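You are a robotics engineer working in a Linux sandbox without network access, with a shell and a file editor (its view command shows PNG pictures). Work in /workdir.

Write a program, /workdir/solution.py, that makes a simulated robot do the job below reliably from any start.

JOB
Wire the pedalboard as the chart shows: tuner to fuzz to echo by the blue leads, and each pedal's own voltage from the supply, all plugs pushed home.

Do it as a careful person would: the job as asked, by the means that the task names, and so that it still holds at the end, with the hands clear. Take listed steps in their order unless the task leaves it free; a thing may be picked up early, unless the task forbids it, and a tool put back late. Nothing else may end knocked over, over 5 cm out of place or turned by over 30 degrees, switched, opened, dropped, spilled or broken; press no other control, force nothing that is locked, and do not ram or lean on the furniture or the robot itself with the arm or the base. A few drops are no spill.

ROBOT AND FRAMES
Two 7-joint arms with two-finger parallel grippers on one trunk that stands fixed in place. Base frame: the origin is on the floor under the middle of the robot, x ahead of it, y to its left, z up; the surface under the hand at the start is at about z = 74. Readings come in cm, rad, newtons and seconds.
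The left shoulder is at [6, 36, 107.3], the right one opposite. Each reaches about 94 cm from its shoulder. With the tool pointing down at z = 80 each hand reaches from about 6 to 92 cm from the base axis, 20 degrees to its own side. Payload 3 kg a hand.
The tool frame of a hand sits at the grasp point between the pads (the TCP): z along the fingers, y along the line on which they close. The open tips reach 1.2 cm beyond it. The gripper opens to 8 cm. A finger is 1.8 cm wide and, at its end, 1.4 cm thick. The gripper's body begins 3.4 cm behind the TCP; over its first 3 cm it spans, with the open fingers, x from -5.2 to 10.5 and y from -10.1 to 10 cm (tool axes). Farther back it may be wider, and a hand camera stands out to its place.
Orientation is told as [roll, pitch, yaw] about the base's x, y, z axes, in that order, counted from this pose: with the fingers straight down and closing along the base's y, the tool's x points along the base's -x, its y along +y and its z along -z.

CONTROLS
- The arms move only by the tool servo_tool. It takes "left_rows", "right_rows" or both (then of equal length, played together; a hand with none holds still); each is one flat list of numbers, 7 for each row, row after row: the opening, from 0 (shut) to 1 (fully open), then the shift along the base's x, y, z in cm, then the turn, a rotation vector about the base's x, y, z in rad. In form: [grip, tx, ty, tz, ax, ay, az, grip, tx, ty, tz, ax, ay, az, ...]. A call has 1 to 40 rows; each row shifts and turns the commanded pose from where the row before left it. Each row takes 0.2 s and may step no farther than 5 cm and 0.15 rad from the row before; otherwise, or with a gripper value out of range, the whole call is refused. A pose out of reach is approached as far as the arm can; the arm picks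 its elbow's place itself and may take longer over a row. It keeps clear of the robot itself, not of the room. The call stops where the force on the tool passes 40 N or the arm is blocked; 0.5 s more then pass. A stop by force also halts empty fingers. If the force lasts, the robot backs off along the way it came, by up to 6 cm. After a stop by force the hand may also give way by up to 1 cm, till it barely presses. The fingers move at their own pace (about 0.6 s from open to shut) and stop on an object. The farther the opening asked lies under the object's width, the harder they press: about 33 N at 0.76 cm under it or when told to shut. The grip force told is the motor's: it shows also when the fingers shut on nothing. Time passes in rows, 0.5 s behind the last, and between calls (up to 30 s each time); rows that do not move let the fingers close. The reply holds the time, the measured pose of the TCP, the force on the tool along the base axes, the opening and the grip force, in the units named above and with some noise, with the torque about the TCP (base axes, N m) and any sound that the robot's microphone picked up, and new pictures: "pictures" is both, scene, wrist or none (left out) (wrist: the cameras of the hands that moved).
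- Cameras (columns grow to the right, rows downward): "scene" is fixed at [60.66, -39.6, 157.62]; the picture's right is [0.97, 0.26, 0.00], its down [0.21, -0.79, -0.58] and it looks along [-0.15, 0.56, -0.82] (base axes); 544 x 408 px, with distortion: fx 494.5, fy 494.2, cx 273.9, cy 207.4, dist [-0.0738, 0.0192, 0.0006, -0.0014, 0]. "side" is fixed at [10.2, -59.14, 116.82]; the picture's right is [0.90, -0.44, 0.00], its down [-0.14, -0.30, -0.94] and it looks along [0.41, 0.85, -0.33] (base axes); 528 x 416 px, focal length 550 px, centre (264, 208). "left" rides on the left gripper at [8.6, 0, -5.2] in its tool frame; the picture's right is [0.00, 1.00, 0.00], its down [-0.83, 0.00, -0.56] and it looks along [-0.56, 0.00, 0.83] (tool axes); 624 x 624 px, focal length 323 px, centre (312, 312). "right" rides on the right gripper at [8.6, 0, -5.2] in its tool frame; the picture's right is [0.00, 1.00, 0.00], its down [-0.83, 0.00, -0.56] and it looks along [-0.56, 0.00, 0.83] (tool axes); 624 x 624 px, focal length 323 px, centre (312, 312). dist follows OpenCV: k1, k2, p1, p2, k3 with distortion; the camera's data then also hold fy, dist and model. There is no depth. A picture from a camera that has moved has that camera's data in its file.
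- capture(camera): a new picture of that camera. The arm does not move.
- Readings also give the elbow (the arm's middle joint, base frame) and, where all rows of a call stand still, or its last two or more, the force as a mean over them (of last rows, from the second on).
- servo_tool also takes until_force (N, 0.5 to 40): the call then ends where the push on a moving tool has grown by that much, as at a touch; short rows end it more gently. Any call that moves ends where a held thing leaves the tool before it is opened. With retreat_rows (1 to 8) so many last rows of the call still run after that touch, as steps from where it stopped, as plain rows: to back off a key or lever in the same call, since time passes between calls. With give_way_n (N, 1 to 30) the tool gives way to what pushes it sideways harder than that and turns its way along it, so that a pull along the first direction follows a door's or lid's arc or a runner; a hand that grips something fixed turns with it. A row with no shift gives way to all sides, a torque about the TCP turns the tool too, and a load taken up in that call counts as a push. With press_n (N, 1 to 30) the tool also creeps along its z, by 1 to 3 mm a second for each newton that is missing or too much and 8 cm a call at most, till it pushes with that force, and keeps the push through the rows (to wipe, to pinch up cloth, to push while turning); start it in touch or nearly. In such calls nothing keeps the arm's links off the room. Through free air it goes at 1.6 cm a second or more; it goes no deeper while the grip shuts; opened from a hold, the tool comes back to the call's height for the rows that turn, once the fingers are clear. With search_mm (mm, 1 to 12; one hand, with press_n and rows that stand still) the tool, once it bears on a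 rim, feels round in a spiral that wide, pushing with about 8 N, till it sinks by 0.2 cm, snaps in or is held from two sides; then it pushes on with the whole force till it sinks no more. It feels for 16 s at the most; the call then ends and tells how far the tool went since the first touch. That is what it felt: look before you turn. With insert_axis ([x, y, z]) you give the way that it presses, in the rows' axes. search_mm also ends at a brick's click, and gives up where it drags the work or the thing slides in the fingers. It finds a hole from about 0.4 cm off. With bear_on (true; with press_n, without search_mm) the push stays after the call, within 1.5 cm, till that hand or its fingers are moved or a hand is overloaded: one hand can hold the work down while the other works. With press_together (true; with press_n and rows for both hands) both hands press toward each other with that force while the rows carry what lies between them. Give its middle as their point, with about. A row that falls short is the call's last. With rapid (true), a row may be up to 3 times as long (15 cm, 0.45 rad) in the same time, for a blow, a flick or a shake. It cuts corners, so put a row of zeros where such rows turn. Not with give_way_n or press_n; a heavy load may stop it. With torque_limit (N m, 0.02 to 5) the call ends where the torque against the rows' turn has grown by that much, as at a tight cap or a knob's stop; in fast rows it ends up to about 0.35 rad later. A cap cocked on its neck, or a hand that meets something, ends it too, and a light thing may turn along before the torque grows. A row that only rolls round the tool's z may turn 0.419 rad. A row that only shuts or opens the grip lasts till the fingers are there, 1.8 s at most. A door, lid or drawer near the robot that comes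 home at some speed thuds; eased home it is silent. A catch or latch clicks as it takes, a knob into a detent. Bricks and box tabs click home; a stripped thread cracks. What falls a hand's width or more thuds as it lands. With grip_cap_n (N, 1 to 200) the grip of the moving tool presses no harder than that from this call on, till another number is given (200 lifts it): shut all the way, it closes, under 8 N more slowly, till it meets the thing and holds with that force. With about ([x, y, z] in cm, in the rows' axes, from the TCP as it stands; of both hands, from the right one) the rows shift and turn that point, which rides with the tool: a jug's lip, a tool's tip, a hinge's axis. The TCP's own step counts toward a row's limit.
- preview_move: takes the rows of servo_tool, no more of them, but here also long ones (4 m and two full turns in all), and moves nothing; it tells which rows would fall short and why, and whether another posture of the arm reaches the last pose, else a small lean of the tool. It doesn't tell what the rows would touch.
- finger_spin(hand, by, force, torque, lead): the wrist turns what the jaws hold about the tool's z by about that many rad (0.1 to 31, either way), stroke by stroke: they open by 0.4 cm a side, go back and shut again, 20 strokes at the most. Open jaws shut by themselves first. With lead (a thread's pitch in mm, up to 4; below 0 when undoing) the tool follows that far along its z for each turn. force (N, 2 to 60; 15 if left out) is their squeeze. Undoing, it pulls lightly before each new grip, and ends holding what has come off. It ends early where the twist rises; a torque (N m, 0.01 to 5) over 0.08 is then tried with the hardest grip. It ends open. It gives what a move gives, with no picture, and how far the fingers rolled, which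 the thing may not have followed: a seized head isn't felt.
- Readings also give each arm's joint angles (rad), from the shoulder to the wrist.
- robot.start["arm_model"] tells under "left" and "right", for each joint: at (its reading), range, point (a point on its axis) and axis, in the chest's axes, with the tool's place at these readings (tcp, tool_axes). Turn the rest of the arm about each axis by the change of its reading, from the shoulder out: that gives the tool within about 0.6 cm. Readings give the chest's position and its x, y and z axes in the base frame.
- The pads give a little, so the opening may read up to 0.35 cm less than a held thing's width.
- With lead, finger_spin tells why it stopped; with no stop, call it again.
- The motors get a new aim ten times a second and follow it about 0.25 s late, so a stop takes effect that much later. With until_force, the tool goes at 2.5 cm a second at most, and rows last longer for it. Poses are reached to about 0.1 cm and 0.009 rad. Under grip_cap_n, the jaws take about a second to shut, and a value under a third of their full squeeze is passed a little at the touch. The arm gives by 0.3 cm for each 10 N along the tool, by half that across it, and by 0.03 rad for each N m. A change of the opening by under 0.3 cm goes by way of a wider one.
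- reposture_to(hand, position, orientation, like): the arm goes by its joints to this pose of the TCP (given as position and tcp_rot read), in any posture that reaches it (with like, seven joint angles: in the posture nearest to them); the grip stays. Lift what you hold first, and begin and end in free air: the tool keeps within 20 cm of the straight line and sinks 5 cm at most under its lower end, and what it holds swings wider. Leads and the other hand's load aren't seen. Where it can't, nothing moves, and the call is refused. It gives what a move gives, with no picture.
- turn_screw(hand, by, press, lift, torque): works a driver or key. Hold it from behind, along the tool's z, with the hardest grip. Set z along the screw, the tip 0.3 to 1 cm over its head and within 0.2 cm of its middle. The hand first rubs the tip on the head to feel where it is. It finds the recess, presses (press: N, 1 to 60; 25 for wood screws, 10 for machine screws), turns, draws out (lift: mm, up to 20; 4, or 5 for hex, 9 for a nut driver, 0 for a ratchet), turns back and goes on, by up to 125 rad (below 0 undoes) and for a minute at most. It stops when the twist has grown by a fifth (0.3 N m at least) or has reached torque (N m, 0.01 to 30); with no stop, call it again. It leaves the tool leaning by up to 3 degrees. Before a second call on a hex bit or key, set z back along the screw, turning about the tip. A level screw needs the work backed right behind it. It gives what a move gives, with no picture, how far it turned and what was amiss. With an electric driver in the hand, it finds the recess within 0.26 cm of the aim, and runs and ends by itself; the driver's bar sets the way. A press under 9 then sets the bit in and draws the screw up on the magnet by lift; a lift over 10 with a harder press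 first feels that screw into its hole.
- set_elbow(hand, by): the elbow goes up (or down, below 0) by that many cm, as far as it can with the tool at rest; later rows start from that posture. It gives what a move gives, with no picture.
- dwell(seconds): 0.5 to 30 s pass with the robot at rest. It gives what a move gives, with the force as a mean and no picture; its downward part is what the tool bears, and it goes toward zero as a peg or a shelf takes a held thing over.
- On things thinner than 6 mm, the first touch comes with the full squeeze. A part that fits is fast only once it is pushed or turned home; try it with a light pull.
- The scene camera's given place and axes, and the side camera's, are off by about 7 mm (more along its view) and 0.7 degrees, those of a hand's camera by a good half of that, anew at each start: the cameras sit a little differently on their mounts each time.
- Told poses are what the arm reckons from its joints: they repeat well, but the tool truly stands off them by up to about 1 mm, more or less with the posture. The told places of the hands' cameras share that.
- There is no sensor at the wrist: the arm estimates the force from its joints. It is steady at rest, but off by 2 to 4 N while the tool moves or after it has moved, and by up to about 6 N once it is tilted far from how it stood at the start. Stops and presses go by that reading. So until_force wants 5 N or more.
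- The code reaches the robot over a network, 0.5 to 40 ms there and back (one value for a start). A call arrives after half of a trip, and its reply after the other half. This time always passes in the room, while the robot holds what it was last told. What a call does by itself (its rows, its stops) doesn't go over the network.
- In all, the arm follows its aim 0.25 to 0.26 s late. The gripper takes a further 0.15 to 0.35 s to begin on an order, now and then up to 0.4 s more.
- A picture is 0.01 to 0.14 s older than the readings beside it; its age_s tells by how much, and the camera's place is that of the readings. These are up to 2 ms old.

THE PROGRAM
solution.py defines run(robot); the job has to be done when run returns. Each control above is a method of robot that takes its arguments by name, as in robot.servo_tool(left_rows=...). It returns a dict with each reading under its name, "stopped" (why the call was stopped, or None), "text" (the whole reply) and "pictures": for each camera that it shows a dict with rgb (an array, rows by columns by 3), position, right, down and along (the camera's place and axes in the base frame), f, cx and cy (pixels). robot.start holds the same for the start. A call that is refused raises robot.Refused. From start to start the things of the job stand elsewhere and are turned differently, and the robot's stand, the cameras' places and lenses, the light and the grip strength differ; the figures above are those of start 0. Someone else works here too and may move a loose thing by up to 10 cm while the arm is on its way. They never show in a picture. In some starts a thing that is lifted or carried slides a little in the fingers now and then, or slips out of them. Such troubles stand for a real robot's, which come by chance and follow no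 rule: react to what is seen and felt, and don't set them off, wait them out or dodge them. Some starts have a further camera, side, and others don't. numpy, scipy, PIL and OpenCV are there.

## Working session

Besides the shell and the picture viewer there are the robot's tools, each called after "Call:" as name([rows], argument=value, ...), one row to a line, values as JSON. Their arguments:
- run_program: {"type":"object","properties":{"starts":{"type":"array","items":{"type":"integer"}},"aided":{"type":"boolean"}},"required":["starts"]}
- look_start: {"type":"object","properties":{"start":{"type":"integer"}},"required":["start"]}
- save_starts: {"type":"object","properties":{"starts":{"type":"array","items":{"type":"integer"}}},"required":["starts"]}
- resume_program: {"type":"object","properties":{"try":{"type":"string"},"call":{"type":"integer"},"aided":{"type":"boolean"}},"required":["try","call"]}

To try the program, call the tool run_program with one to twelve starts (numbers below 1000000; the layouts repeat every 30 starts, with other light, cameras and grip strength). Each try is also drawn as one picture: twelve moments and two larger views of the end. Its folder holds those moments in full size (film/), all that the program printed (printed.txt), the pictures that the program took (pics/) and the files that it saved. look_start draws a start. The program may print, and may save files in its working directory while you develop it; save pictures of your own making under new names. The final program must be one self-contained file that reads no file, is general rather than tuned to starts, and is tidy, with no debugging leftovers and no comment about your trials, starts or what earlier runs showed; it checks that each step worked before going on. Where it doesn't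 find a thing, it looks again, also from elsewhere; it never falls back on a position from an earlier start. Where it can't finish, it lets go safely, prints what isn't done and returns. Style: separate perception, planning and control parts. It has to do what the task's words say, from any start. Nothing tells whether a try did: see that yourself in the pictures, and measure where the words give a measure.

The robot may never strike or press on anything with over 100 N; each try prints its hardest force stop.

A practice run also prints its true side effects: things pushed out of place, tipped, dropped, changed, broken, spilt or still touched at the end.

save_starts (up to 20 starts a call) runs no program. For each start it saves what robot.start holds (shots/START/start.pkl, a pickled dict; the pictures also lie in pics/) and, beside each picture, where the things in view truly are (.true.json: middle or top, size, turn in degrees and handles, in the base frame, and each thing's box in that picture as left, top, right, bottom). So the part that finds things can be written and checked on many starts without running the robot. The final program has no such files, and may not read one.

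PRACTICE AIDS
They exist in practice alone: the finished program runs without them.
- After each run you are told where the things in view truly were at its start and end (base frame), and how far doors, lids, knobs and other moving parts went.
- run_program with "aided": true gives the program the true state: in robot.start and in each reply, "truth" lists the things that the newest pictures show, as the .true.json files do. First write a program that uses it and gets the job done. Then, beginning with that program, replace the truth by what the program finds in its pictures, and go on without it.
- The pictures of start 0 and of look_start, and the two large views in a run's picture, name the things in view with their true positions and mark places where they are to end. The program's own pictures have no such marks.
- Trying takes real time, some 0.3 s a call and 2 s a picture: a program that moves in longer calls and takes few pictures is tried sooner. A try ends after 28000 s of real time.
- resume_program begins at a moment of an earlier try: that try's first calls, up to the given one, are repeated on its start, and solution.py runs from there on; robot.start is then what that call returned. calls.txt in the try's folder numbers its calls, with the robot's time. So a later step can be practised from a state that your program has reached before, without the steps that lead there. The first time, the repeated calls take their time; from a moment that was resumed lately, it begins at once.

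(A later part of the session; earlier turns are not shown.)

```bash
cd /workdir && cat src/f_outlook.py
```

```text
# ======================================================================================
# Planning: the order of the work
# ======================================================================================

LAY_COST, TRAP_COST, COVERED_COST, RETRY_COST, MISREAD_COST, STUCK_COST = 2.8, 0.5, 6.0, 5.0, 8.0, 12.0
SCATTER = np.array([[0.0, 0.0], [1.6, -1.0], [-1.6, -1.0], [0.0, 3.0]])      # of a plug that is let down: side and out
DRAGS = [shift for shift in product((-9.0, -4.5, 0.0, 4.5, 9.0), (-4.0, 0.0, 4.0, 8.0, 12.0)) if any(shift)]


def first_socket(wire, bend):
    """The socket to fill first, so that the other plug comes to lie toward its own."""
    return wire[1] if bend > 0 else wire[0]


def wire_over(lead, scene, filled):
    """The uppermost of the finished wires that lie nearest a lead's plugs; `filled` tells the order."""
    side, out = scene.board.local(np.array([plug.middle for plug in lead.plugs]))
    left, right = min(scene.wires, key=lambda wire: outside_loop(wire, side, out).min())
    crossing = [wire for wire in scene.wires if wire[0].side > right.side and wire[1].side < left.side]
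    return max(crossing, key=lambda wire: filled.index(wire[0]))


class Memory:
    """What has been tried, so that it is not tried the same way again."""

    def __init__(self):
        self.mishaps = []         # the poses of grasps that came to nothing
        self.landings = []        # (socket, side) of landings after which the other plug could not be taken
        self.laid = []            # the sides at which leads were laid down, the latest last
        self.undone = Counter()   # the wires that had to be taken out again
        self.shuffles = 0         # how often a lead was only laid down elsewhere since the last finished wire
        self.drags = 0            # how often one was dragged since one was lifted

    def price(self, grasp):
        return grasp.cost + sum(0.7 + 1.3 * (abs(pose.yaw - grasp.pose.yaw) < 0.25) for pose in self.mishaps
                                if np.linalg.norm(pose.position - grasp.pose.position) < 1.5)

    def layer(self, lead, board):
        """The later a lead was laid down, the higher its layer; zero for one that lies as it was found."""
        side, _ = board.local(np.mean([plug.middle for plug in lead.plugs], 0))
        facing = np.mean([np.cos(plug.yaw - board.yaw) for plug in lead.plugs]) > 0.7
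        near = [(abs(side - where) - 0.5 * k, k) for k, where in enumerate(self.laid, 1) if abs(side - where) < 6.5]
        return min(near)[1] if near and facing else 0

    def failed_landings(self, socket):
        return [side for first, side in self.landings if first is socket]


class Handle:
    """A part by which to take a lead: the ways the hand fits over it, and how they fare as the table changes.

    Each cost is an array with a row for each place where the part may lie, and a column for each way.
    """

    def __init__(self, board, grasps, scatter, plug=None):
        self.board, self.plug, self.width = board, plug, grasps[0].width if grasps else 0.0
        grasps = [grasp.widened(0.3, 0.3) for grasp in grasps]
        self.cost = np.array([grasp.cost - 0.4 for grasp in grasps]) + 0 * scatter[:, :1]
        shifts = board.shift(*scatter.T)
        footprints = np.reshape([grasp.footprint(3) for grasp in grasps], (-1, 2, 18, 3))
        self.fingers, self.between = (footprints[:, part] + shifts[:, None, None] for part in (0, 1))
        self.front = plug.point([plug.kind.hold, plug.kind.tip]) + shifts[:, None] if plug else None
        self.by_wire, self.by_lead = cache(self.by_wire), cache(self.by_lead)

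    def by_wire(self, wire):
        outside = outside_loop(wire, *self.board.local(self.fingers))
        cost = cord_cost(np.maximum(outside.min(-1), -outside.max(-1)) - 0.2) + 1.0 * (outside.max(-1) < 0)
        if self.plug:
            outside = outside_loop(wire, *self.board.local(self.front))
            cost = cost + 2.0 * (np.maximum(outside.min(-1), -outside.max(-1)) < 1.2)[:, None]
        return cost

    def by_lead(self, lead, own):
        plugs = sum(plug_cost(plug.gap(self.fingers).min(-1)) for plug in lead.plugs if plug is not self.plug)
        if own:
            return plugs
        under = np.interp(lead.gap(self.fingers).min(-1), [0.1, 0.5], [1.0, 0.0])
        return (plugs + under * np.interp(self.width, [0.6, 1.05, 1.4], [3.0, 1.6, 0.8])
                + 0.5 * pinch_cost(lead.gap(self.between).min(-1)))

    def best(self, wired, lead, others, most):
        """The cost to expect, when these wires are in and these other leads lie about."""
        cost = (self.cost + sum(map(self.by_wire, wired)) + sum(self.by_lead(other, False) for other in others)
                + (self.by_lead(lead, True) if lead else 0.0))
        best = cost.min(-1, initial=np.inf)
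        return np.where(best < FAIR_GRASP, best, np.minimum(4 * best - 3 * FAIR_GRASP, most)).mean()


class Outlook:
    """Weighs the next moves by how hard they leave the rest of the job.

    A plug cannot be taken beside the raised cords of finished wires, and a lead should not be lifted
    from under a wire or another lead. So it may pay to lay a lead aside first.
    """

    def __init__(self, scene, sights, memory):
        """`sights` holds the scene that shows each loose lead."""
        self.scene, self.board, self.wired = scene, scene.board, scene.wires
        self.sights, self.leads, self.memory = sights, frozenset(sights), memory
        for name in ("free", "handle", "cord_handle", "take_cost", "resting", "landings", "crowding", "touches",
                     "cover_cost", "remainder"):
            setattr(self, name, cache(getattr(self, name)))
        self.slots = {}
        for kind in (PATCH, POWER):
            sides = [side for side in np.arange(40.0, -40.0, -0.5)
                     if self.free(side - kind.fall.spread, side + kind.fall.spread)]
            self.slots.update({laid_lead(self.board, kind, side): side for side in {*sides[::7], *sides[-1:]}})

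    def free(self, right, left):
        """Whether the table has room for a lead to come down between these sides."""
        places = self.board.point(np.linspace(right, left, 6), [[5.0], [9.0], [13.0], [17.0]], TABLE)
        return (self.scene.room.left - places[1:, :, 1]).min() > 1.5 and self.scene.room.to_tall(places).min() > 1.0

    # ---- How hard a lead is to take, to lift and to let down ----

    def handle(self, plug, doubt):
        grasps = stances(self.scene, plug.point(plug.kind.hold - 0.3), plug.yaw, plug.kind.radius)
        return Handle(self.board, list(grasps), doubt * SCATTER[:4 if doubt else 1], plug)

    def cord_handle(self, lead):
        grasps = [replace(grasp, cost=grasp.cost + cost)
                  for place, direction, cost in bend_places(self.sights[lead], lead)
                  for grasp in stances(self.scene, place, direction, lead.kind.cord_radius, CORD_SLANTS)]
        return Handle(self.board, grasps, SCATTER[:1])

    def take_cost(self, lead, plug, wired, others):
        """The cost of taking a lead by this plug, or by its cord."""
        handle = self.handle(plug, 0.6 * (lead not in self.leads)) if plug else self.cord_handle(lead)
        return handle.best(wired, lead, others, STUCK_COST + 4.0 * len(wired))

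    def crowding(self, lead, wire):
        """From 0 for a lead that lies well clear of this wire, to 1 for one that reaches into its loop."""
        outside = outside_loop(wire, *self.board.local(np.insert(lead.spine, 2, 0.0, axis=1)))
        return np.interp(outside.min(), [-1.0, 2.0], [1.0, 0.0])

    def touches(self, lead, other):
        return other.gap(lead.spine).min() < (0.0 if {lead, other} <= self.leads else 1.0)

    def cover_cost(self, lead, other):
        """The cost of lifting a lead that touches another, and may bring it along."""
        if not self.touches(lead, other):
            return 0.0
        mine, its = (self.memory.layer(each, self.board) if each in self.leads else np.inf for each in (lead, other))
        if mine != its or mine == np.inf:
            return 0.5 if mine > its else COVERED_COST
        return COVERED_COST * (0.3 if lead.kind is other.kind else lies_under(self.sights[lead].ground, lead, other))

    def lift_cost(self, lead, wired, others):
        return (TRAP_COST * sum(self.crowding(lead, wire) for wire in wired) + 5.0 * max(0.8 - lead.plugs[0].quality, 0)
                + sum(self.cover_cost(lead, other) for other in others))

    def lay_cost(self, laid, wired, others):
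        """The cost of laying a lead down like this. It comes to lie anyhow where it meets a wire or another lead."""
        return (LAY_COST + 4.0 * sum(self.crowding(laid, wire) for wire in wired)
                + sum((1.0 + (other.kind is laid.kind)) * self.touches(laid, other) for other in others))

    def resting(self, socket, offset):
        """The other plug of a lead in this socket, where it should come to lie."""
        place = self.board.point(socket.side + offset, socket.kind.fall.plug_out, TABLE)
        return self.handle(Plug(socket.kind, place, self.board.yaw + SPLAY * offset), 1.0)

    def landings(self, wire, bend, wired, others):
        """Where to let down the lead for this wire: (cost, side), the best first."""
        socket, options = first_socket(wire, bend), []
        for offset in np.arange(7.5, 18.1, 1.5):
            rest = socket.side + bend * offset
            side = rest - bend * socket.kind.fall.drift
            if self.free(*sorted([side, rest + bend * 2.5])):
                cost = (self.resting(socket, bend * offset).best(wired, None, others, RETRY_COST)
                        + 0.12 * abs(offset - 13.0) + 0.4 * len(set(CHART[:CHART.index(wire)]) - wired)
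                        + sum(0.6 + 1.2 * (abs(side - old) < 2.5) for old in self.memory.failed_landings(socket))
                        + 2.0 * self.memory.undone[wire] * len(others))
                options.append((cost, side))
        return sorted(options)

    def remainder(self, wired, leads, lays):
        """The cost of the best way to wire these leads, laying at most so many of them aside."""
        totals = [3 * STUCK_COST * len(leads)]
        for lead in leads:
            others = leads - {lead}
            wires = [wire for wire in CHART if wire not in wired and wire[0].kind is lead.kind]
            lift = self.lift_cost(lead, wired, others)
            takes = {plug: self.take_cost(lead, plug, wired, others) for plug in lead.plugs}
            for wire in wires:
                direct = [take + cost + MISREAD_COST * lead.doubt for plug, take in takes.items()
                          for cost, _ in self.landings(wire, lead.bend(plug), wired, others)[:1]]
                if lead in self.leads:
                    take = min(self.take_cost(lead, None, wired, others), *takes.values())
                    direct.append(take + LAY_COST + RETRY_COST)
                totals.append(lift + min(direct, default=2 * STUCK_COST) + self.remainder(wired | {wire}, others, lays))
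            if wires and lays and lead in self.leads:
                costs = {laid: self.lay_cost(laid, wired, others) for laid in self.slots if laid.kind is lead.kind}
                totals += [lift + take + cost + self.remainder(wired, others | {laid}, lays - 1)
                           for laid, cost in costs.items() if cost < LAY_COST + 1.0]
        return min(totals) if leads else 0.0

    # ---- The next moves, each as (cost, grasp, move) ----

    def carries(self, plug, grasps, cost, socket, landing):
        end = landing.end(self.board, 0.0) if socket else landing.laid(self.board, 0.0)
        if self.scene.clearance(end, 3.0) > 0.8:
            for lean in (0.0, 0.5):
                carry = Carry(plug, socket, replace(landing, lean=lean))
                yield from ((cost + 0.6 * lean, grasp, carry) for grasp in grasps)

    def beginnings(self, plug, grasps, bend, others, cost):
        """Ways to begin a wire with this plug."""
        for wire in CHART:
            if wire not in self.wired and wire[0].kind is plug.kind:
                later = self.remainder(self.wired | {wire}, others, 2)
                for landing_cost, side in self.landings(wire, bend, self.wired, others)[:4]:
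                    yield from self.carries(plug, grasps, cost + landing_cost + later,
                                            first_socket(wire, bend), Landing.by_plug(plug.kind.fall, side, bend))

    def places(self, kind, others):
        """Where to lay down a lead of this kind: (cost, side)."""
        reluctance = 0.5 * max(self.memory.shuffles - 1, 0) ** 2
        return [(reluctance + self.lay_cost(laid, self.wired, others) + self.remainder(self.wired, others | {laid}, 1), side)
                for laid, side in self.slots.items() if laid.kind is kind]

    def plug_lays(self, plug, grasps, bend, others, cost):
        """Ways to lay a lead down anew by this plug."""
        fall = replace(plug.kind.fall, bow=0.5 * plug.kind.fall.bow)
        for later, side in self.places(plug.kind, others):
            landing = Landing.by_plug(fall, side + bend * (BEND_RADIUS + 0.6 - fall.drift), bend)
            yield from self.carries(plug, grasps, cost + later + 0.3, None, landing)

    def cord_lays(self, lead, grasps, others, cost):
        """Ways to lay a lead down anew by its cord."""
        spread = lead.kind.fall.spread
        for (later, side), grasp in product(self.places(lead.kind, others), grasps):
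            landing = Landing.by_cord(self.board, lead, grasp.pose, side)
            askew = abs(abs(landing.turn) - np.pi / 2) * (1.0 if lead.kind is PATCH else 0.7)
            if askew < 0.7 and landing.out > 21.0 and self.free(side - spread, side + spread + 1.5 + 3.0 * askew):
                yield from self.carries(None, [grasp], cost + later + 2.0 * askew ** 2, None, landing)

    def fair(self, grasps, leeway=0.0):
        return [grasp for grasp in grasps if self.memory.price(grasp) < FAIR_GRASP + leeway][:16]

    def moves(self, lead, leeway=0.0):
        """All ways to go on by lifting this lead."""
        scene, others = self.sights[lead], self.leads - {lead}
        cost, misread = self.lift_cost(lead, self.wired, others), MISREAD_COST * lead.doubt
        for plug in lead.plugs:
            if grasps := self.fair(plug_grasps(scene, plug), leeway):
                yield from self.beginnings(plug, grasps, lead.bend(plug), others, cost + misread)
                yield from self.plug_lays(plug, grasps, lead.bend(plug), others, cost + misread)
        if grasps := self.fair(bend_grasps(scene, lead), leeway):
            yield from self.cord_lays(lead, grasps, others, cost + 0.3 * misread)

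    def drag_cost(self, lead, moved):
        """How hard a lead will be to take when it has been dragged; infinite if that is no help."""
        room, others = self.scene.room, self.leads - {lead}
        plugs = np.array([plug.point([lead.kind.boot, lead.kind.tip]) for plug in (*moved.plugs, *lead.plugs)])
        after, before = np.split(np.minimum(room.to_edge(plugs), room.to_tall(plugs)).min(-1), 2)
        if (after < np.minimum(before - 0.3, 3.0)).any():
            return np.inf
        takes = [self.take_cost(moved, plug, self.wired, others) for plug in moved.plugs]
        return (min(takes) + 0.05 * sum(takes) + self.lift_cost(moved, self.wired, others)
                + 8.0 * np.mean(room.to_edge(moved.cord) < 0.0)) if min(takes) < 2 * FAIR_GRASP else np.inf

    def drags(self, lead, leeway):
        """Ways to drag a lead by its cord, so that one of its plugs comes out into the open."""
        scene = self.sights[lead]
        for place, direction, _ in list(cord_places(scene, lead, CORD_LENGTH))[::2]:
            grasps = [grasp for turn in (0.0, np.pi) for grasp in self.fair(best_first(
                grasps_at(scene, place, direction + turn, lead.kind.cord_radius)), leeway)[:2]]
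            for side, out in DRAGS:
                shift = self.board.shift(side, out)
                if able := [grasp for grasp in grasps if scene.can_drag(grasp, shift)]:
                    cost = self.drag_cost(lead, lead.dragged(place, shift)) + 0.08 * np.hypot(side, out)
                    yield from ((cost, grasp, Slide(shift + DRAG_HEIGHT * UP)) for grasp in able if cost < np.inf)

    def rakes(self, lead):
        """Ways to rake a lead away from the board with shut fingers, which are set down behind it or on it."""
        scene, shift = self.sights[lead], self.board.shift(0.0, RAKE_LENGTH)
        for plug, along, behind in product(lead.plugs, np.arange(1.5, -5.0, -1.5), np.arange(2.2, -0.5, -0.6)):
            side, out = self.board.local(plug.point(along))
            for stance in stances(scene, self.board.point(side, out - behind, TABLE), self.board.yaw, 0.0, [0.0]):
                grasp = stance.widened(0.1, 0.1)
                under = grasp.footprint()[0]
                if out < LAID_OUT and scene.cord_room(under) > CORD_MARGIN and scene.can_drag(grasp, shift):
                    way = np.linspace(under, under + shift, 8)
                    crossed = sum(other.gap(way).min() < 0.5 for other in self.leads - {lead})
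                    yield (3.0 * scene.clutter(under).mean() + abs(behind - 2.0) + 0.2 * abs(along + 3.0) + crossed,
                           grasp, Slide(shift))

    def waits(self, lead):
        """Whether a lead that cannot be taken now should get free once the other loose leads are gone."""
        hemmed_in = any(other.gap(lead.spine).min() < 2.0 for other in self.leads - {lead})
        alone = min(self.take_cost(lead, plug, self.wired, frozenset()) for plug in (*lead.plugs, None))
        return hemmed_in and alone < FAIR_GRASP - 0.5

    def trapped(self, lead):
        """Whether a plug of this lead lies under or beside a finished wire."""
        side, out = self.board.local(np.array([plug.middle for plug in lead.plugs]))
        return any(outside_loop(wire, side, out).min() < 5.0 for wire in self.wired)

    def withdrawals(self, wire, socket, again):
        """Ways to go on by drawing out the only plug of this wire, which is in `socket`; it may go in `again`."""
        plug, bend = seated_plug(self.board, socket), 1 if socket is wire[1] else -1
        grasps = [socket_grasp(plug, tilt) for tilt in (0.0, 0.2)]
        yield from self.plug_lays(plug, grasps, bend, self.leads, 0.0)
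        if again:
            yield from (option for option in self.beginnings(plug, grasps, bend, self.leads, 0.0)
                        if option[2].socket is socket)
```

```bash
cd /workdir && cat src/a_facts.py src/c_table.py
```

```text
"""Wire the pedalboard: two blue patch leads and two black power leads.

Lengths are in cm and angles in rad, in the robot's base frame unless said otherwise.
"""
from collections import Counter, namedtuple
from dataclasses import dataclass, replace
from functools import cache, cached_property
from itertools import product

import cv2
import numpy as np
from scipy.optimize import least_squares
from scipy.spatial import cKDTree
from scipy.spatial.transform import Rotation

# ======================================================================================
# What is known beforehand: the chart and the sizes of the things and of the hand
# ======================================================================================

TABLE = 74.0
UP, STILL = np.array([0.0, 0.0, 1.0]), np.zeros(3)


@dataclass(frozen=True)
class Fall:
    """How a lead that hangs by one plug comes down on the table. Its cord pushes the lower plug ahead."""
    hand_out: float       # the hand ends so far from the board,
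    bow: float            # on a way that bows outward by so much;
    plug_out: float       # the lower plug then lies so far from the board,
    drift: float          # and so far to the side of where it hung
    spread: float         # half the width that the lead may take up


@dataclass(frozen=True)
class Kind:
    """A type of lead. Places along the plug count from its middle toward its tip."""
    name: str
    boot: float           # where the cord enters the boot
    body: tuple           # rear and front end of the body
    tip: float
    radius: float         # of the body
    shaft_radius: float
    cord_radius: float
    hold: float           # where the fingers take the body
    seated: float         # how far its middle stays outside the socket
    push: float           # the force that surely sends it home
    fall: Fall


PATCH = Kind("blue", -3.75, (-2.8, 0.7), 3.7, 0.7, 0.32, 0.275, -1.25, 0.55, 19.0, Fall(11.0, 0.0, 11.3, 4.8, 6.3))
POWER = Kind("black", -2.28, (-1.27, 1.3), 2.2, 0.525, 0.275, 0.19, -0.45, 1.2, 15.0, Fall(19.5, 3.0, 13.5, 1.6, 4.2))
CORD_LENGTH = 33.0


@dataclass(frozen=True)
class Socket:
    name: str
    kind: Kind
    side: float           # to the left of the board's middle


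SOCKETS = {socket.name: socket for socket in (
    Socket("tuner in", PATCH, 19.2), Socket("tuner out", PATCH, 15.6),
    Socket("fuzz in", PATCH, 10.4), Socket("fuzz 9 V", POWER, 6.8), Socket("fuzz out", PATCH, 3.2),
    Socket("supply 18 V", POWER, -2.4), Socket("supply 9 V", POWER, -6.4),
    Socket("echo in", PATCH, -12.0), Socket("echo 18 V", POWER, -15.6), Socket("echo out", PATCH, -19.2))}

# Each wire of the chart: its left and its right socket.
CHART = [(SOCKETS[left], SOCKETS[right]) for left, right in (
    ("fuzz out", "echo in"), ("fuzz 9 V", "supply 9 V"),
    ("supply 18 V", "echo 18 V"), ("tuner out", "fuzz in"))]

SOCKET_HEIGHT = TABLE + 3.95
PEDAL_BOTTOM, PEDAL_TOP, KNOB_TOP = TABLE + 2.5, TABLE + 6.5, TABLE + 8.2
PEDAL_HALF_WIDTH, PEDAL_DEPTH = 5.4, 10.7
FUZZ_SIDE, ECHO_SIDE = 6.8, -15.6
BOARD_HALF_WIDTH, BOARD_DEPTH = 22.2, 13.0

FINGER_REACH = 1.27       # beyond the TCP
FINGER_WIDTH, FINGER_THICKNESS = 1.8, 1.43
FULL_OPENING = 8.0


def heading(angle):
    return np.array([np.cos(angle), np.sin(angle), 0.0])


def wrap(angle):
    return (angle + np.pi) % (2 * np.pi) - np.pi


@dataclass(frozen=True, eq=False)
class Pose:
    """A pose of the TCP: fingers down, facing `yaw`, their tips leaning forward by `tilt`."""
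    position: np.ndarray
    yaw: float
    tilt: float = 0.0

    @cached_property
    def axes(self):
        return Rotation.from_euler("yz", [-self.tilt, self.yaw]).as_matrix() * [-1, 1, -1]

    def shifted(self, shift):
        return replace(self, position=self.position + shift)

    def at_height(self, z):
        return self.shifted((z - self.position[2]) * UP)

    def toward(self, other, share):
        return Pose(self.position + share * (other.position - self.position),
                    self.yaw + share * (other.yaw - self.yaw),
                    self.tilt + share * (other.tilt - self.tilt))


@dataclass(frozen=True, eq=False)
class Board:
    """The pedalboard: the middle of its row of sockets, and the way that plugs go in."""
    origin: np.ndarray
    yaw: float

    def point(self, side, out, z):
        """The place `side` to the left of the middle and `out` in front of the sockets."""
        side, out, z = (part[..., None] for part in np.broadcast_arrays(side, out, z))
        return (self.origin * [1, 1, 0] + side * heading(self.yaw + np.pi / 2)
                - out * heading(self.yaw) + z * UP)

    def shift(self, side, out):
        return self.point(side, out, 0.0) - self.point(0.0, 0.0, 0.0)

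    def local(self, points):
        """The side and out of these places."""
        offset = points - self.origin
        return offset @ heading(self.yaw + np.pi / 2), -offset @ heading(self.yaw)

    def mouth(self, socket):
        return self.point(socket.side, 0.0, self.origin[2])

    def moved(self, change):
        return Board(self.origin + change[:3], self.yaw + change[3])


class Trouble(Exception):
    """A step did not work; the message tells which."""
# ======================================================================================
# Perception: the table and the leads on it
# ======================================================================================

@dataclass(frozen=True, eq=False)
class Grid:
    """Cells over the table: rows along x, columns along y."""
    corner: np.ndarray
    shape: tuple
    per_cm: float

    @classmethod
    def around(cls, points, margin, per_cm):
        low, high = points.min(0)[:2] - margin, points.max(0)[:2] + margin
        return cls(low, tuple(np.int32((high - low) * per_cm)), per_cm)

    def places(self, z):
        flat = np.moveaxis(np.indices(self.shape), 0, -1) / self.per_cm + self.corner
        return np.dstack([flat, np.full(self.shape, z)])

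    def at(self, layer, points, outside=0):
        """The layer's values at these places."""
        row, column = (np.int32((points[..., k] - self.corner[k]) * self.per_cm + 0.5) for k in (0, 1))
        inside = (row >= 0) & (row < self.shape[0]) & (column >= 0) & (column < self.shape[1])
        return np.where(inside, layer[row * inside, column * inside], outside)

    def disc(self, radius):
        size = 2 * int(round(radius * self.per_cm)) + 1
        return cv2.getStructuringElement(cv2.MORPH_ELLIPSE, (size, size))

    def distance_to(self, mask):
        return cv2.distanceTransform(np.uint8(~mask), cv2.DIST_L2, 5) / self.per_cm


def tint(rgb):
    """Blue and green over red, as logarithms: alike in light and in shade."""
    logs = np.log(np.float32(rgb) + 4)
    return logs[..., [2, 1]] - logs[..., :1]


class Ground:
    """What one view shows at the level of the table, as layers from 0 to 1 on a grid."""
    LEVEL = TABLE + 0.6

    def __init__(self, view, board, grid):
        self.view, self.grid, self.places = view, grid, grid.places(self.LEVEL)
        side, out = board.local(self.places)
        self.seen = view.shows(self.places) & ((out > 0.8) | (abs(side) > BOARD_HALF_WIDTH + 0.8))
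        rgb = view.sample(view.rgb, self.places)
        middle = self.seen & (abs(side) < 30) & (out > 3) & (out < 17)
        wood = np.median(rgb[middle if middle.any() else self.seen], 0)
        rgb[~self.seen] = wood
        backdrop = cv2.medianBlur(rgb, 2 * int(2.2 * grid.per_cm) + 1)
        off_colour = (tint(backdrop) - tint(wood)) / [0.2, 0.08]
        self.wooden = (self.seen & (np.hypot(off_colour[..., 0], off_colour[..., 1]) < 1)
                       & (backdrop[..., 0] > 0.42 * wood[0]))

        rgb = cv2.GaussianBlur(np.float32(rgb), (0, 0), 0.7)
        level = np.float32(backdrop[..., 1]) + 4
        self.blue = np.clip((rgb[..., 2] - rgb[..., 0]) / level / 0.4, 0, 1)
        self.black = np.clip((0.8 - rgb.max(-1) / (backdrop.max(-1) + 1.0)) / 0.45, 0, 1) * (1 - self.blue)
        self.grey = np.clip((tint(rgb) - tint(backdrop))[..., 0] / 0.22, 0, 1) * (1 - self.blue)
        self.solid = np.maximum.reduce([self.blue, self.grey, np.clip(2 * self.black - 0.8, 0, 1)])

    def cord(self, kind):
        return self.blue if kind is PATCH else self.black


class Room:
    """The table's front and left edge, and the other things that stand on it."""

    def __init__(self, views, board):
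        self.grid = Grid.around(board.point([-48, 48, -48, 48], [-14, -14, 40, 40], 0), 0, 4)
        grounds = [Ground(view, board, self.grid) for view in views]
        seen, wooden = (np.any([getattr(ground, name) for ground in grounds], 0) for name in ("seen", "wooden"))
        places = self.grid.places(TABLE)
        x, y = places[:, 0, 0], places[0, :, 1]
        side, out = board.local(places)
        share = np.where(seen, wooden - 0.5, 0.0)
        self.front = x[np.cumsum((share * (abs(side) < 20) * (out > 2)).sum(1)).argmin()]
        self.left = y[np.cumsum((share * (side > 0) * (out > 2))[x > self.front].sum(0)).argmax()]
        other = ~wooden & (self.to_edge(places) > 1.0) & (abs(side) > BOARD_HALF_WIDTH + np.where(out > 3, -3, 3))
        other &= seen | (side < 0)
        other = cv2.morphologyEx(np.uint8(other), cv2.MORPH_OPEN, self.grid.disc(1.5))
        self.tall = cv2.morphologyEx(other, cv2.MORPH_CLOSE, self.grid.disc(4.0)) > 0
        self.tall_distance = self.grid.distance_to(self.tall)

    def to_edge(self, points):
        return np.minimum(points[..., 0] - self.front, self.left - points[..., 1])

    def to_tall(self, points):
        return self.grid.at(self.tall_distance, points)


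@dataclass(frozen=True, eq=False)
class Plug:
    """A plug that lies level."""
    kind: Kind
    middle: np.ndarray
    yaw: float
    quality: float = 1.0

    def point(self, along):
        return self.middle + np.asarray(along)[..., None] * heading(self.yaw)

    def gap(self, points):
        """How far these places lie outside the plug, as seen from above."""
        kind, offset = self.kind, points - self.middle
        along, across = offset @ heading(self.yaw), abs(offset @ heading(self.yaw + np.pi / 2))
        return np.minimum(np.maximum.reduce([across - kind.radius, kind.body[0] - along, along - kind.body[1]]),
                          np.maximum.reduce([across - kind.shaft_radius, kind.boot - along, along - kind.tip]))

    def overlaps(self, other):
        return self.gap(other.middle) < 0.3

    def same_as(self, other, within=1.5):
        return (self.kind is other.kind and np.linalg.norm((self.middle - other.middle)[:2]) < within
                and abs(wrap(self.yaw - other.yaw)) < 0.5)


def strip(start, end, offsets):
    return np.array(list(product(np.arange(start, end + 0.01, 0.2), offsets)))


# How a plug looks from above: a layer, its weight, and the places (along, across) to average it over.
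LOOKS = {
    PATCH: [("blue", 0.2, strip(-4.9, -3.7, [0])), ("blue", 0.3, strip(-3.35, -2.95, [-0.3, 0, 0.3])),
            ("grey", 0.3, strip(-2.4, 0.4, [-0.55, 0, 0.55])), ("grey", 0.2, strip(1.0, 3.4, [-0.15, 0.15])),
            ("blue", -0.3, strip(-2.5, -1.7, [-0.3, 0.3])), ("solid", -0.3, strip(-2.4, 0.4, [-1.05, 1.05])),
            ("solid", -0.3, strip(1.3, 3.5, [-0.7, 0.7]))],
    POWER: [("black", 0.2, strip(-3.6, -1.4, [0])), ("black", 0.45, strip(-1.1, 1.1, [-0.38, 0, 0.38])),
            ("grey", 0.25, strip(-1.1, 1.1, [-0.4, 0.4])), ("grey", 0.1, strip(1.5, 1.9, [0])),
            ("black", -0.3, strip(-1.1, 1.1, [-0.9, 0.9])), ("black", -0.3, strip(-3.5, -2.3, [-0.55, 0.55])),
            ("black", -0.45, strip(1.8, 3.2, [-0.3, 0, 0.3]))],
}
LIKELY_PLUG, CLEAR_PLUG = 0.58, 0.72
CLEAR_LEAD, MOST_FLAWS = 0.6, 12.0
CORD_STEP = 0.6


def plug_quality(ground, kind, middles, yaws):
    """How well plugs at these middles (n, 2) and yaws (n) match the picture."""
    ahead = np.stack([np.cos(yaws), np.sin(yaws)], -1)[:, None]
    left = ahead[..., ::-1] * [-1, 1]
    return sum(weight * ground.grid.at(getattr(ground, layer), middles[:, None] + places[:, :1] * ahead
                                       + places[:, 1:] * left).mean(-1)
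               for layer, weight, places in LOOKS[kind])


def refine_plug(ground, kind, middle, yaw):
    near = np.r_[middle[:2], yaw] + list(product(*[np.arange(-0.3, 0.31, 0.1)] * 2, np.arange(-0.1, 0.11, 0.025)))
    quality = plug_quality(ground, kind, near[:, :2], near[:, 2])
    x, y, yaw = near[quality > quality.max() - 0.02].mean(0)
    return Plug(kind, np.array([x, y, TABLE + kind.radius]), wrap(yaw), quality.max())


def find_plugs(ground, room, kind, least):
    """What looks like a plug of this kind on the table, the clearest first; both ways round where in doubt."""
    anchor = -3.15 if kind is PATCH else 0.0
    thick = cv2.blur(ground.cord(kind), (7, 7)) > 0.72
    seeds = ground.places[::2, ::2, :2][thick[::2, ::2]]
    seeds = seeds[(room.to_edge(seeds) > -1.0) & (room.to_tall(seeds) > 0.5)]
    yaws = np.tile(np.radians(np.arange(0, 360, 10)), len(seeds))
    anchors = np.repeat(seeds, 36, 0)
    middles = anchors - anchor * np.c_[np.cos(yaws), np.sin(yaws)]
    quality = plug_quality(ground, kind, middles, yaws)
    found = []
    while len(quality) and quality.max() > least - 0.12:
        best = quality.argmax()
        found.append(refine_plug(ground, kind, middles[best], yaws[best]))
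        quality[(found[-1].gap(np.c_[anchors, 0 * yaws]) < 0.3) | (np.hypot(*(anchors - anchors[best]).T) < 0.3)] = -1
    found.sort(key=lambda plug: -plug.quality)
    plugs = []
    for k, plug in enumerate(found[:8]):
        if plug.quality > least and room.to_edge(plug.middle) > 0 and not any(map(plug.overlaps, found[:k])):
            flipped = refine_plug(ground, kind, plug.middle, plug.yaw + np.pi)
            plugs += [plug, flipped] if kind is POWER and flipped.quality > plug.quality - 0.16 else [plug]
    return plugs


# A way that a cord may run, and by how much it is better than the best one that turns the other way round.
Way = namedtuple("Way", "flaws cord margin")


def follow_cord(ground, plug, ends):
    """Follow the cord from a plug. Returns the best Way to each of the plugs `ends`, and under None to an open end."""
    step, turns, width = CORD_STEP, np.linspace(-0.39, 0.39, 13), 250
    along_cord = cv2.GaussianBlur(ground.cord(plug.kind), (0, 0), 0.08 * ground.grid.per_cm)
    support = np.maximum.reduce([np.minimum(1.15 * along_cord, 1), 0.65 * ground.blue, 0.45 * ~ground.seen])
    ways, start = plug.point([[plug.kind.boot]])[..., :2], plug.yaw + np.pi
    angles, bends, flaws = np.array([start]), np.zeros(1), np.zeros(1)
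    found = {end: [(np.inf, None)] * 2 for end in (*ends, None)}
    for length in np.arange(step, CORD_LENGTH + 5, step):
        parent, turn = np.repeat(np.arange(len(ways)), len(turns)), np.tile(turns, len(ways))
        angles = angles[parent] + turn
        heads = ways[parent, -1] + step * np.c_[np.cos(angles), np.sin(angles)]
        flaws = (flaws[parent] + step * (1 - ground.grid.at(support, heads, 0.45))
                 + 2.0 * (turn - bends[parent]) ** 2 + 0.7 * turn ** 2)
        order = flaws.argsort()
        cells = np.int64(np.c_[heads[order] / 0.2, angles[order] / 0.15]) @ [1 << 32, 1 << 16, 1]
        keep = order[np.sort(np.unique(cells, return_index=True)[1])[:width]]
        ways = np.concatenate([ways[parent[keep]], heads[keep, None]], 1)
        angles, bends, flaws = angles[keep], turn[keep], flaws[keep]
        totals = {end: (flaws + 2 * np.hypot(*(ways[:, -1] - end.point(end.kind.boot)[:2]).T)
                        + 4 * (1 - np.cos(angles - end.yaw)) + max(abs(length - CORD_LENGTH) - 2, 0)) for end in ends}
        if abs(length + step - CORD_LENGTH) < step / 2:
            totals[None] = flaws
        for (end, total), leftward in product(totals.items(), (False, True)):
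            total = np.where((angles > start) == leftward, total, np.inf)
            if total.min() < found[end][leftward][0]:
                found[end][leftward] = total.min(), ways[total.argmin()]
    ranked = {end: sorted(pair, key=lambda way: way[0]) for end, pair in found.items()}
    return {end: Way(*best, other[0] - best[0]) for end, (best, other) in ranked.items()}


@dataclass(frozen=True, eq=False)
class Lead:
    """A lead as seen: its loose plugs, and its cord from the first of them on."""
    plugs: tuple
    cord: np.ndarray
    flaws: float = 0.0
    margin: float = np.inf

    @property
    def kind(self):
        return self.plugs[0].kind

    @property
    def whole(self):
        """Whether all of its cord has been followed."""
        return len(self.plugs) == 2 or self.flaws < 0.4 * MOST_FLAWS

    @property
    def clearness(self):
        return min(plug.quality for plug in self.plugs) - 0.01 * self.flaws - 0.2 * (len(self.plugs) < 2)

    def repeats(self, other):
        """Whether this is another sight of that lead, or of a part of it."""
        return (any(plug.overlaps(known) for plug, known in product(self.plugs, other.plugs))
                or len(self.plugs) < 2 and np.median(other.gap(self.cord)) < 0.3)

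    @cached_property
    def turning(self):
        """How far the cord turns to the left."""
        steps = np.diff(self.cord, axis=0)
        return wrap(np.diff(np.arctan2(steps[:, 1], steps[:, 0]))).sum()

    @cached_property
    def doubt(self):
        """The chance that the cord turns the other way: it may be misread where it is hidden or crosses itself."""
        return max(np.interp(self.margin, [0.0, 0.6], [0.5, 0.0]), 0.0 if self.whole else 0.25,
                   np.interp(abs(self.turning), [0.5, 2.0, 3.5, 5.5], [0.5, 0.0, 0.0, 0.5]))

    def bend(self, plug):
        """1 if the cord bends round to the left of this plug, -1 if to the right."""
        return -1 if (self.turning > 0) == (plug is self.plugs[0]) else 1

    @cached_property
    def apex(self):
        """The middle of the cord's bend, facing the plugs."""
        place = self.cord[len(self.cord) // 2]
        x, y = self.cord[[0, -1]].mean(0) - place
        return Pose(np.r_[place, TABLE], np.arctan2(y, x))

    @cached_property
    def spine(self):
        """Places close together along its middle line."""
        plugs = [plug.point(np.arange(self.kind.boot, self.kind.body[1], 0.15))[:, :2] for plug in self.plugs]
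        return np.concatenate([*np.linspace(self.cord[:-1], self.cord[1:], 4, endpoint=False), *plugs, self.cord[-1:]])

    @cached_property
    def tree(self):
        return cKDTree(self.spine)

    def dragged(self, place, shift):
        """The lead after its cord has been dragged from this place. The farther a part, the more it stays behind."""
        away = CORD_STEP * abs(np.arange(len(self.cord)) - np.linalg.norm(self.cord - place[:2], axis=1).argmin())
        along = heading(self.apex.yaw) * (shift @ heading(self.apex.yaw))
        shifts = (np.outer(np.interp(away, [18.0, 24.0], [1.0, 0.0]), along)
                  + np.outer(np.interp(away, [7.0, 24.0], [1.0, 0.0]), shift - along))
        plugs = (replace(plug, middle=plug.middle + end) for plug, end in zip(self.plugs, shifts[[0, -1]]))
        return replace(self, plugs=tuple(plugs), cord=self.cord + shifts[:, :2])

    def gap(self, points):
        """How far these places lie outside the lead, as seen from above."""
        points = np.insert(points[..., :2], 2, 0.0, axis=-1)
        return np.minimum.reduce([self.tree.query(points[..., :2])[0] - self.kind.cord_radius,
                                  *(plug.gap(points) for plug in self.plugs)])


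def seated_plug(board, socket):
    """A plug that is home in this socket."""
    return Plug(socket.kind, board.point(socket.side, socket.kind.seated, board.origin[2]), board.yaw)


def find_loose_leads(ground, plugs, count):
    """Pair plugs of one kind, of which `count` leads are loose, by their cords.

    A plug without a partner stands for a lead if it or its cord is clear; the last two such belong together.
    """
    ways = {plug: follow_cord(ground, plug, plugs) for plug in plugs}
    links = sorted(((first, second) for first, second in product(plugs, plugs) if not first.overlaps(second)),
                   key=lambda link: ways[link[0]][link[1]].flaws - 10 * (link[0].quality + link[1].quality))
    leads, left = [], list(plugs)
    for first, second in links:
        way, lenience = ways[first][second], 2.0 if min(first.quality, second.quality) > CLEAR_PLUG + 0.08 else 1.0
        if way.flaws < lenience * MOST_FLAWS and first in left and second in left:
            leads.append(Lead((first, second), way.cord, way.flaws, min(way.margin, ways[second][first].margin)))
            left = [plug for plug in left if not (first.overlaps(plug) or second.overlaps(plug))]
    halves = []
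    for plug in left:
        way = ways[plug][None]
        half = Lead((plug,), way.cord, min(way.flaws, MOST_FLAWS), way.margin)
        if not any(map(half.repeats, leads + halves)) and (plug.quality > CLEAR_PLUG or way.flaws < MOST_FLAWS / 2):
            halves.append(half)
    if len(leads) == count - 1 and len(halves) == 2:
        first, second = halves
        if np.linalg.norm(first.cord[16] - second.cord[16]) < CORD_LENGTH - 30 * CORD_STEP:
            return leads + [Lead(first.plugs + second.plugs, np.r_[first.cord[:23], second.cord[22::-1]], MOST_FLAWS)]
    return leads + halves


def distinct_leads(leads, kinds):
    """Of several sights of the leads, the first of each; `kinds` counts how many leads there are."""
    distinct = []
    for lead in leads:
        alike = [other for other in distinct if other.kind is lead.kind]
        if len(alike) < kinds[lead.kind] and not any(map(lead.repeats, alike)):
            distinct.append(lead)
    return distinct


def find_other_end(ground, plugs, seated, strangers):
    """The lead that hangs on the plug `seated`, or None if its loose plug is not among `plugs`.

    `strangers` are the plugs of the other loose lead of this kind as last seen; None if there is no such lead.
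    """
    kind = seated.kind
    boot = ground.view.cast(seated.point(kind.boot), ground.LEVEL)
    anchor = replace(seated, middle=boot - kind.boot * heading(seated.yaw))
    ways = {plug: follow_cord(ground, plug, plugs + [anchor]) for plug in plugs}

    def doubt(own):
        rest = [ways[first][second].flaws for first, second in product(plugs, plugs)
                if not first.overlaps(second) and not (own and (own.overlaps(first) or own.overlaps(second)))]
        other_lead = 0.0 if strangers is None else min(rest + [MOST_FLAWS])
        if own is None:
            return other_lead + MOST_FLAWS + (3.0 if strangers is None else -3.0)
        nearest = min([np.linalg.norm(own.middle - plug.middle) for plug in strangers or []], default=np.inf)
        return (other_lead + min(ways[own][anchor].flaws, MOST_FLAWS) + np.interp(nearest, [1.0, 4.0], [8.0, 0.0])
                + 25 * max(CLEAR_PLUG - own.quality, 0) - own.quality - 5.0 * (other_lead < MOST_FLAWS / 2 and strangers is not None))

    plug = min([*plugs, None], key=doubt)
    return plug and Lead((plug,), ways[plug][anchor].cord)


def lies_under(ground, lead, other):
    """Whether `other`, a lead of the other colour, lies on `lead` somewhere."""
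    blue, black = (lead, other) if lead.kind is PATCH else (other, lead)
    crossing = black.spine[blue.gap(black.spine) < -0.1]
    hidden = ground.grid.at(cv2.dilate(ground.black, np.ones((3, 3))), crossing) < 0.5
    return len(crossing) > 1 and (hidden.mean() > 0.15 if lead is black else hidden.mean() < 0.3)
```

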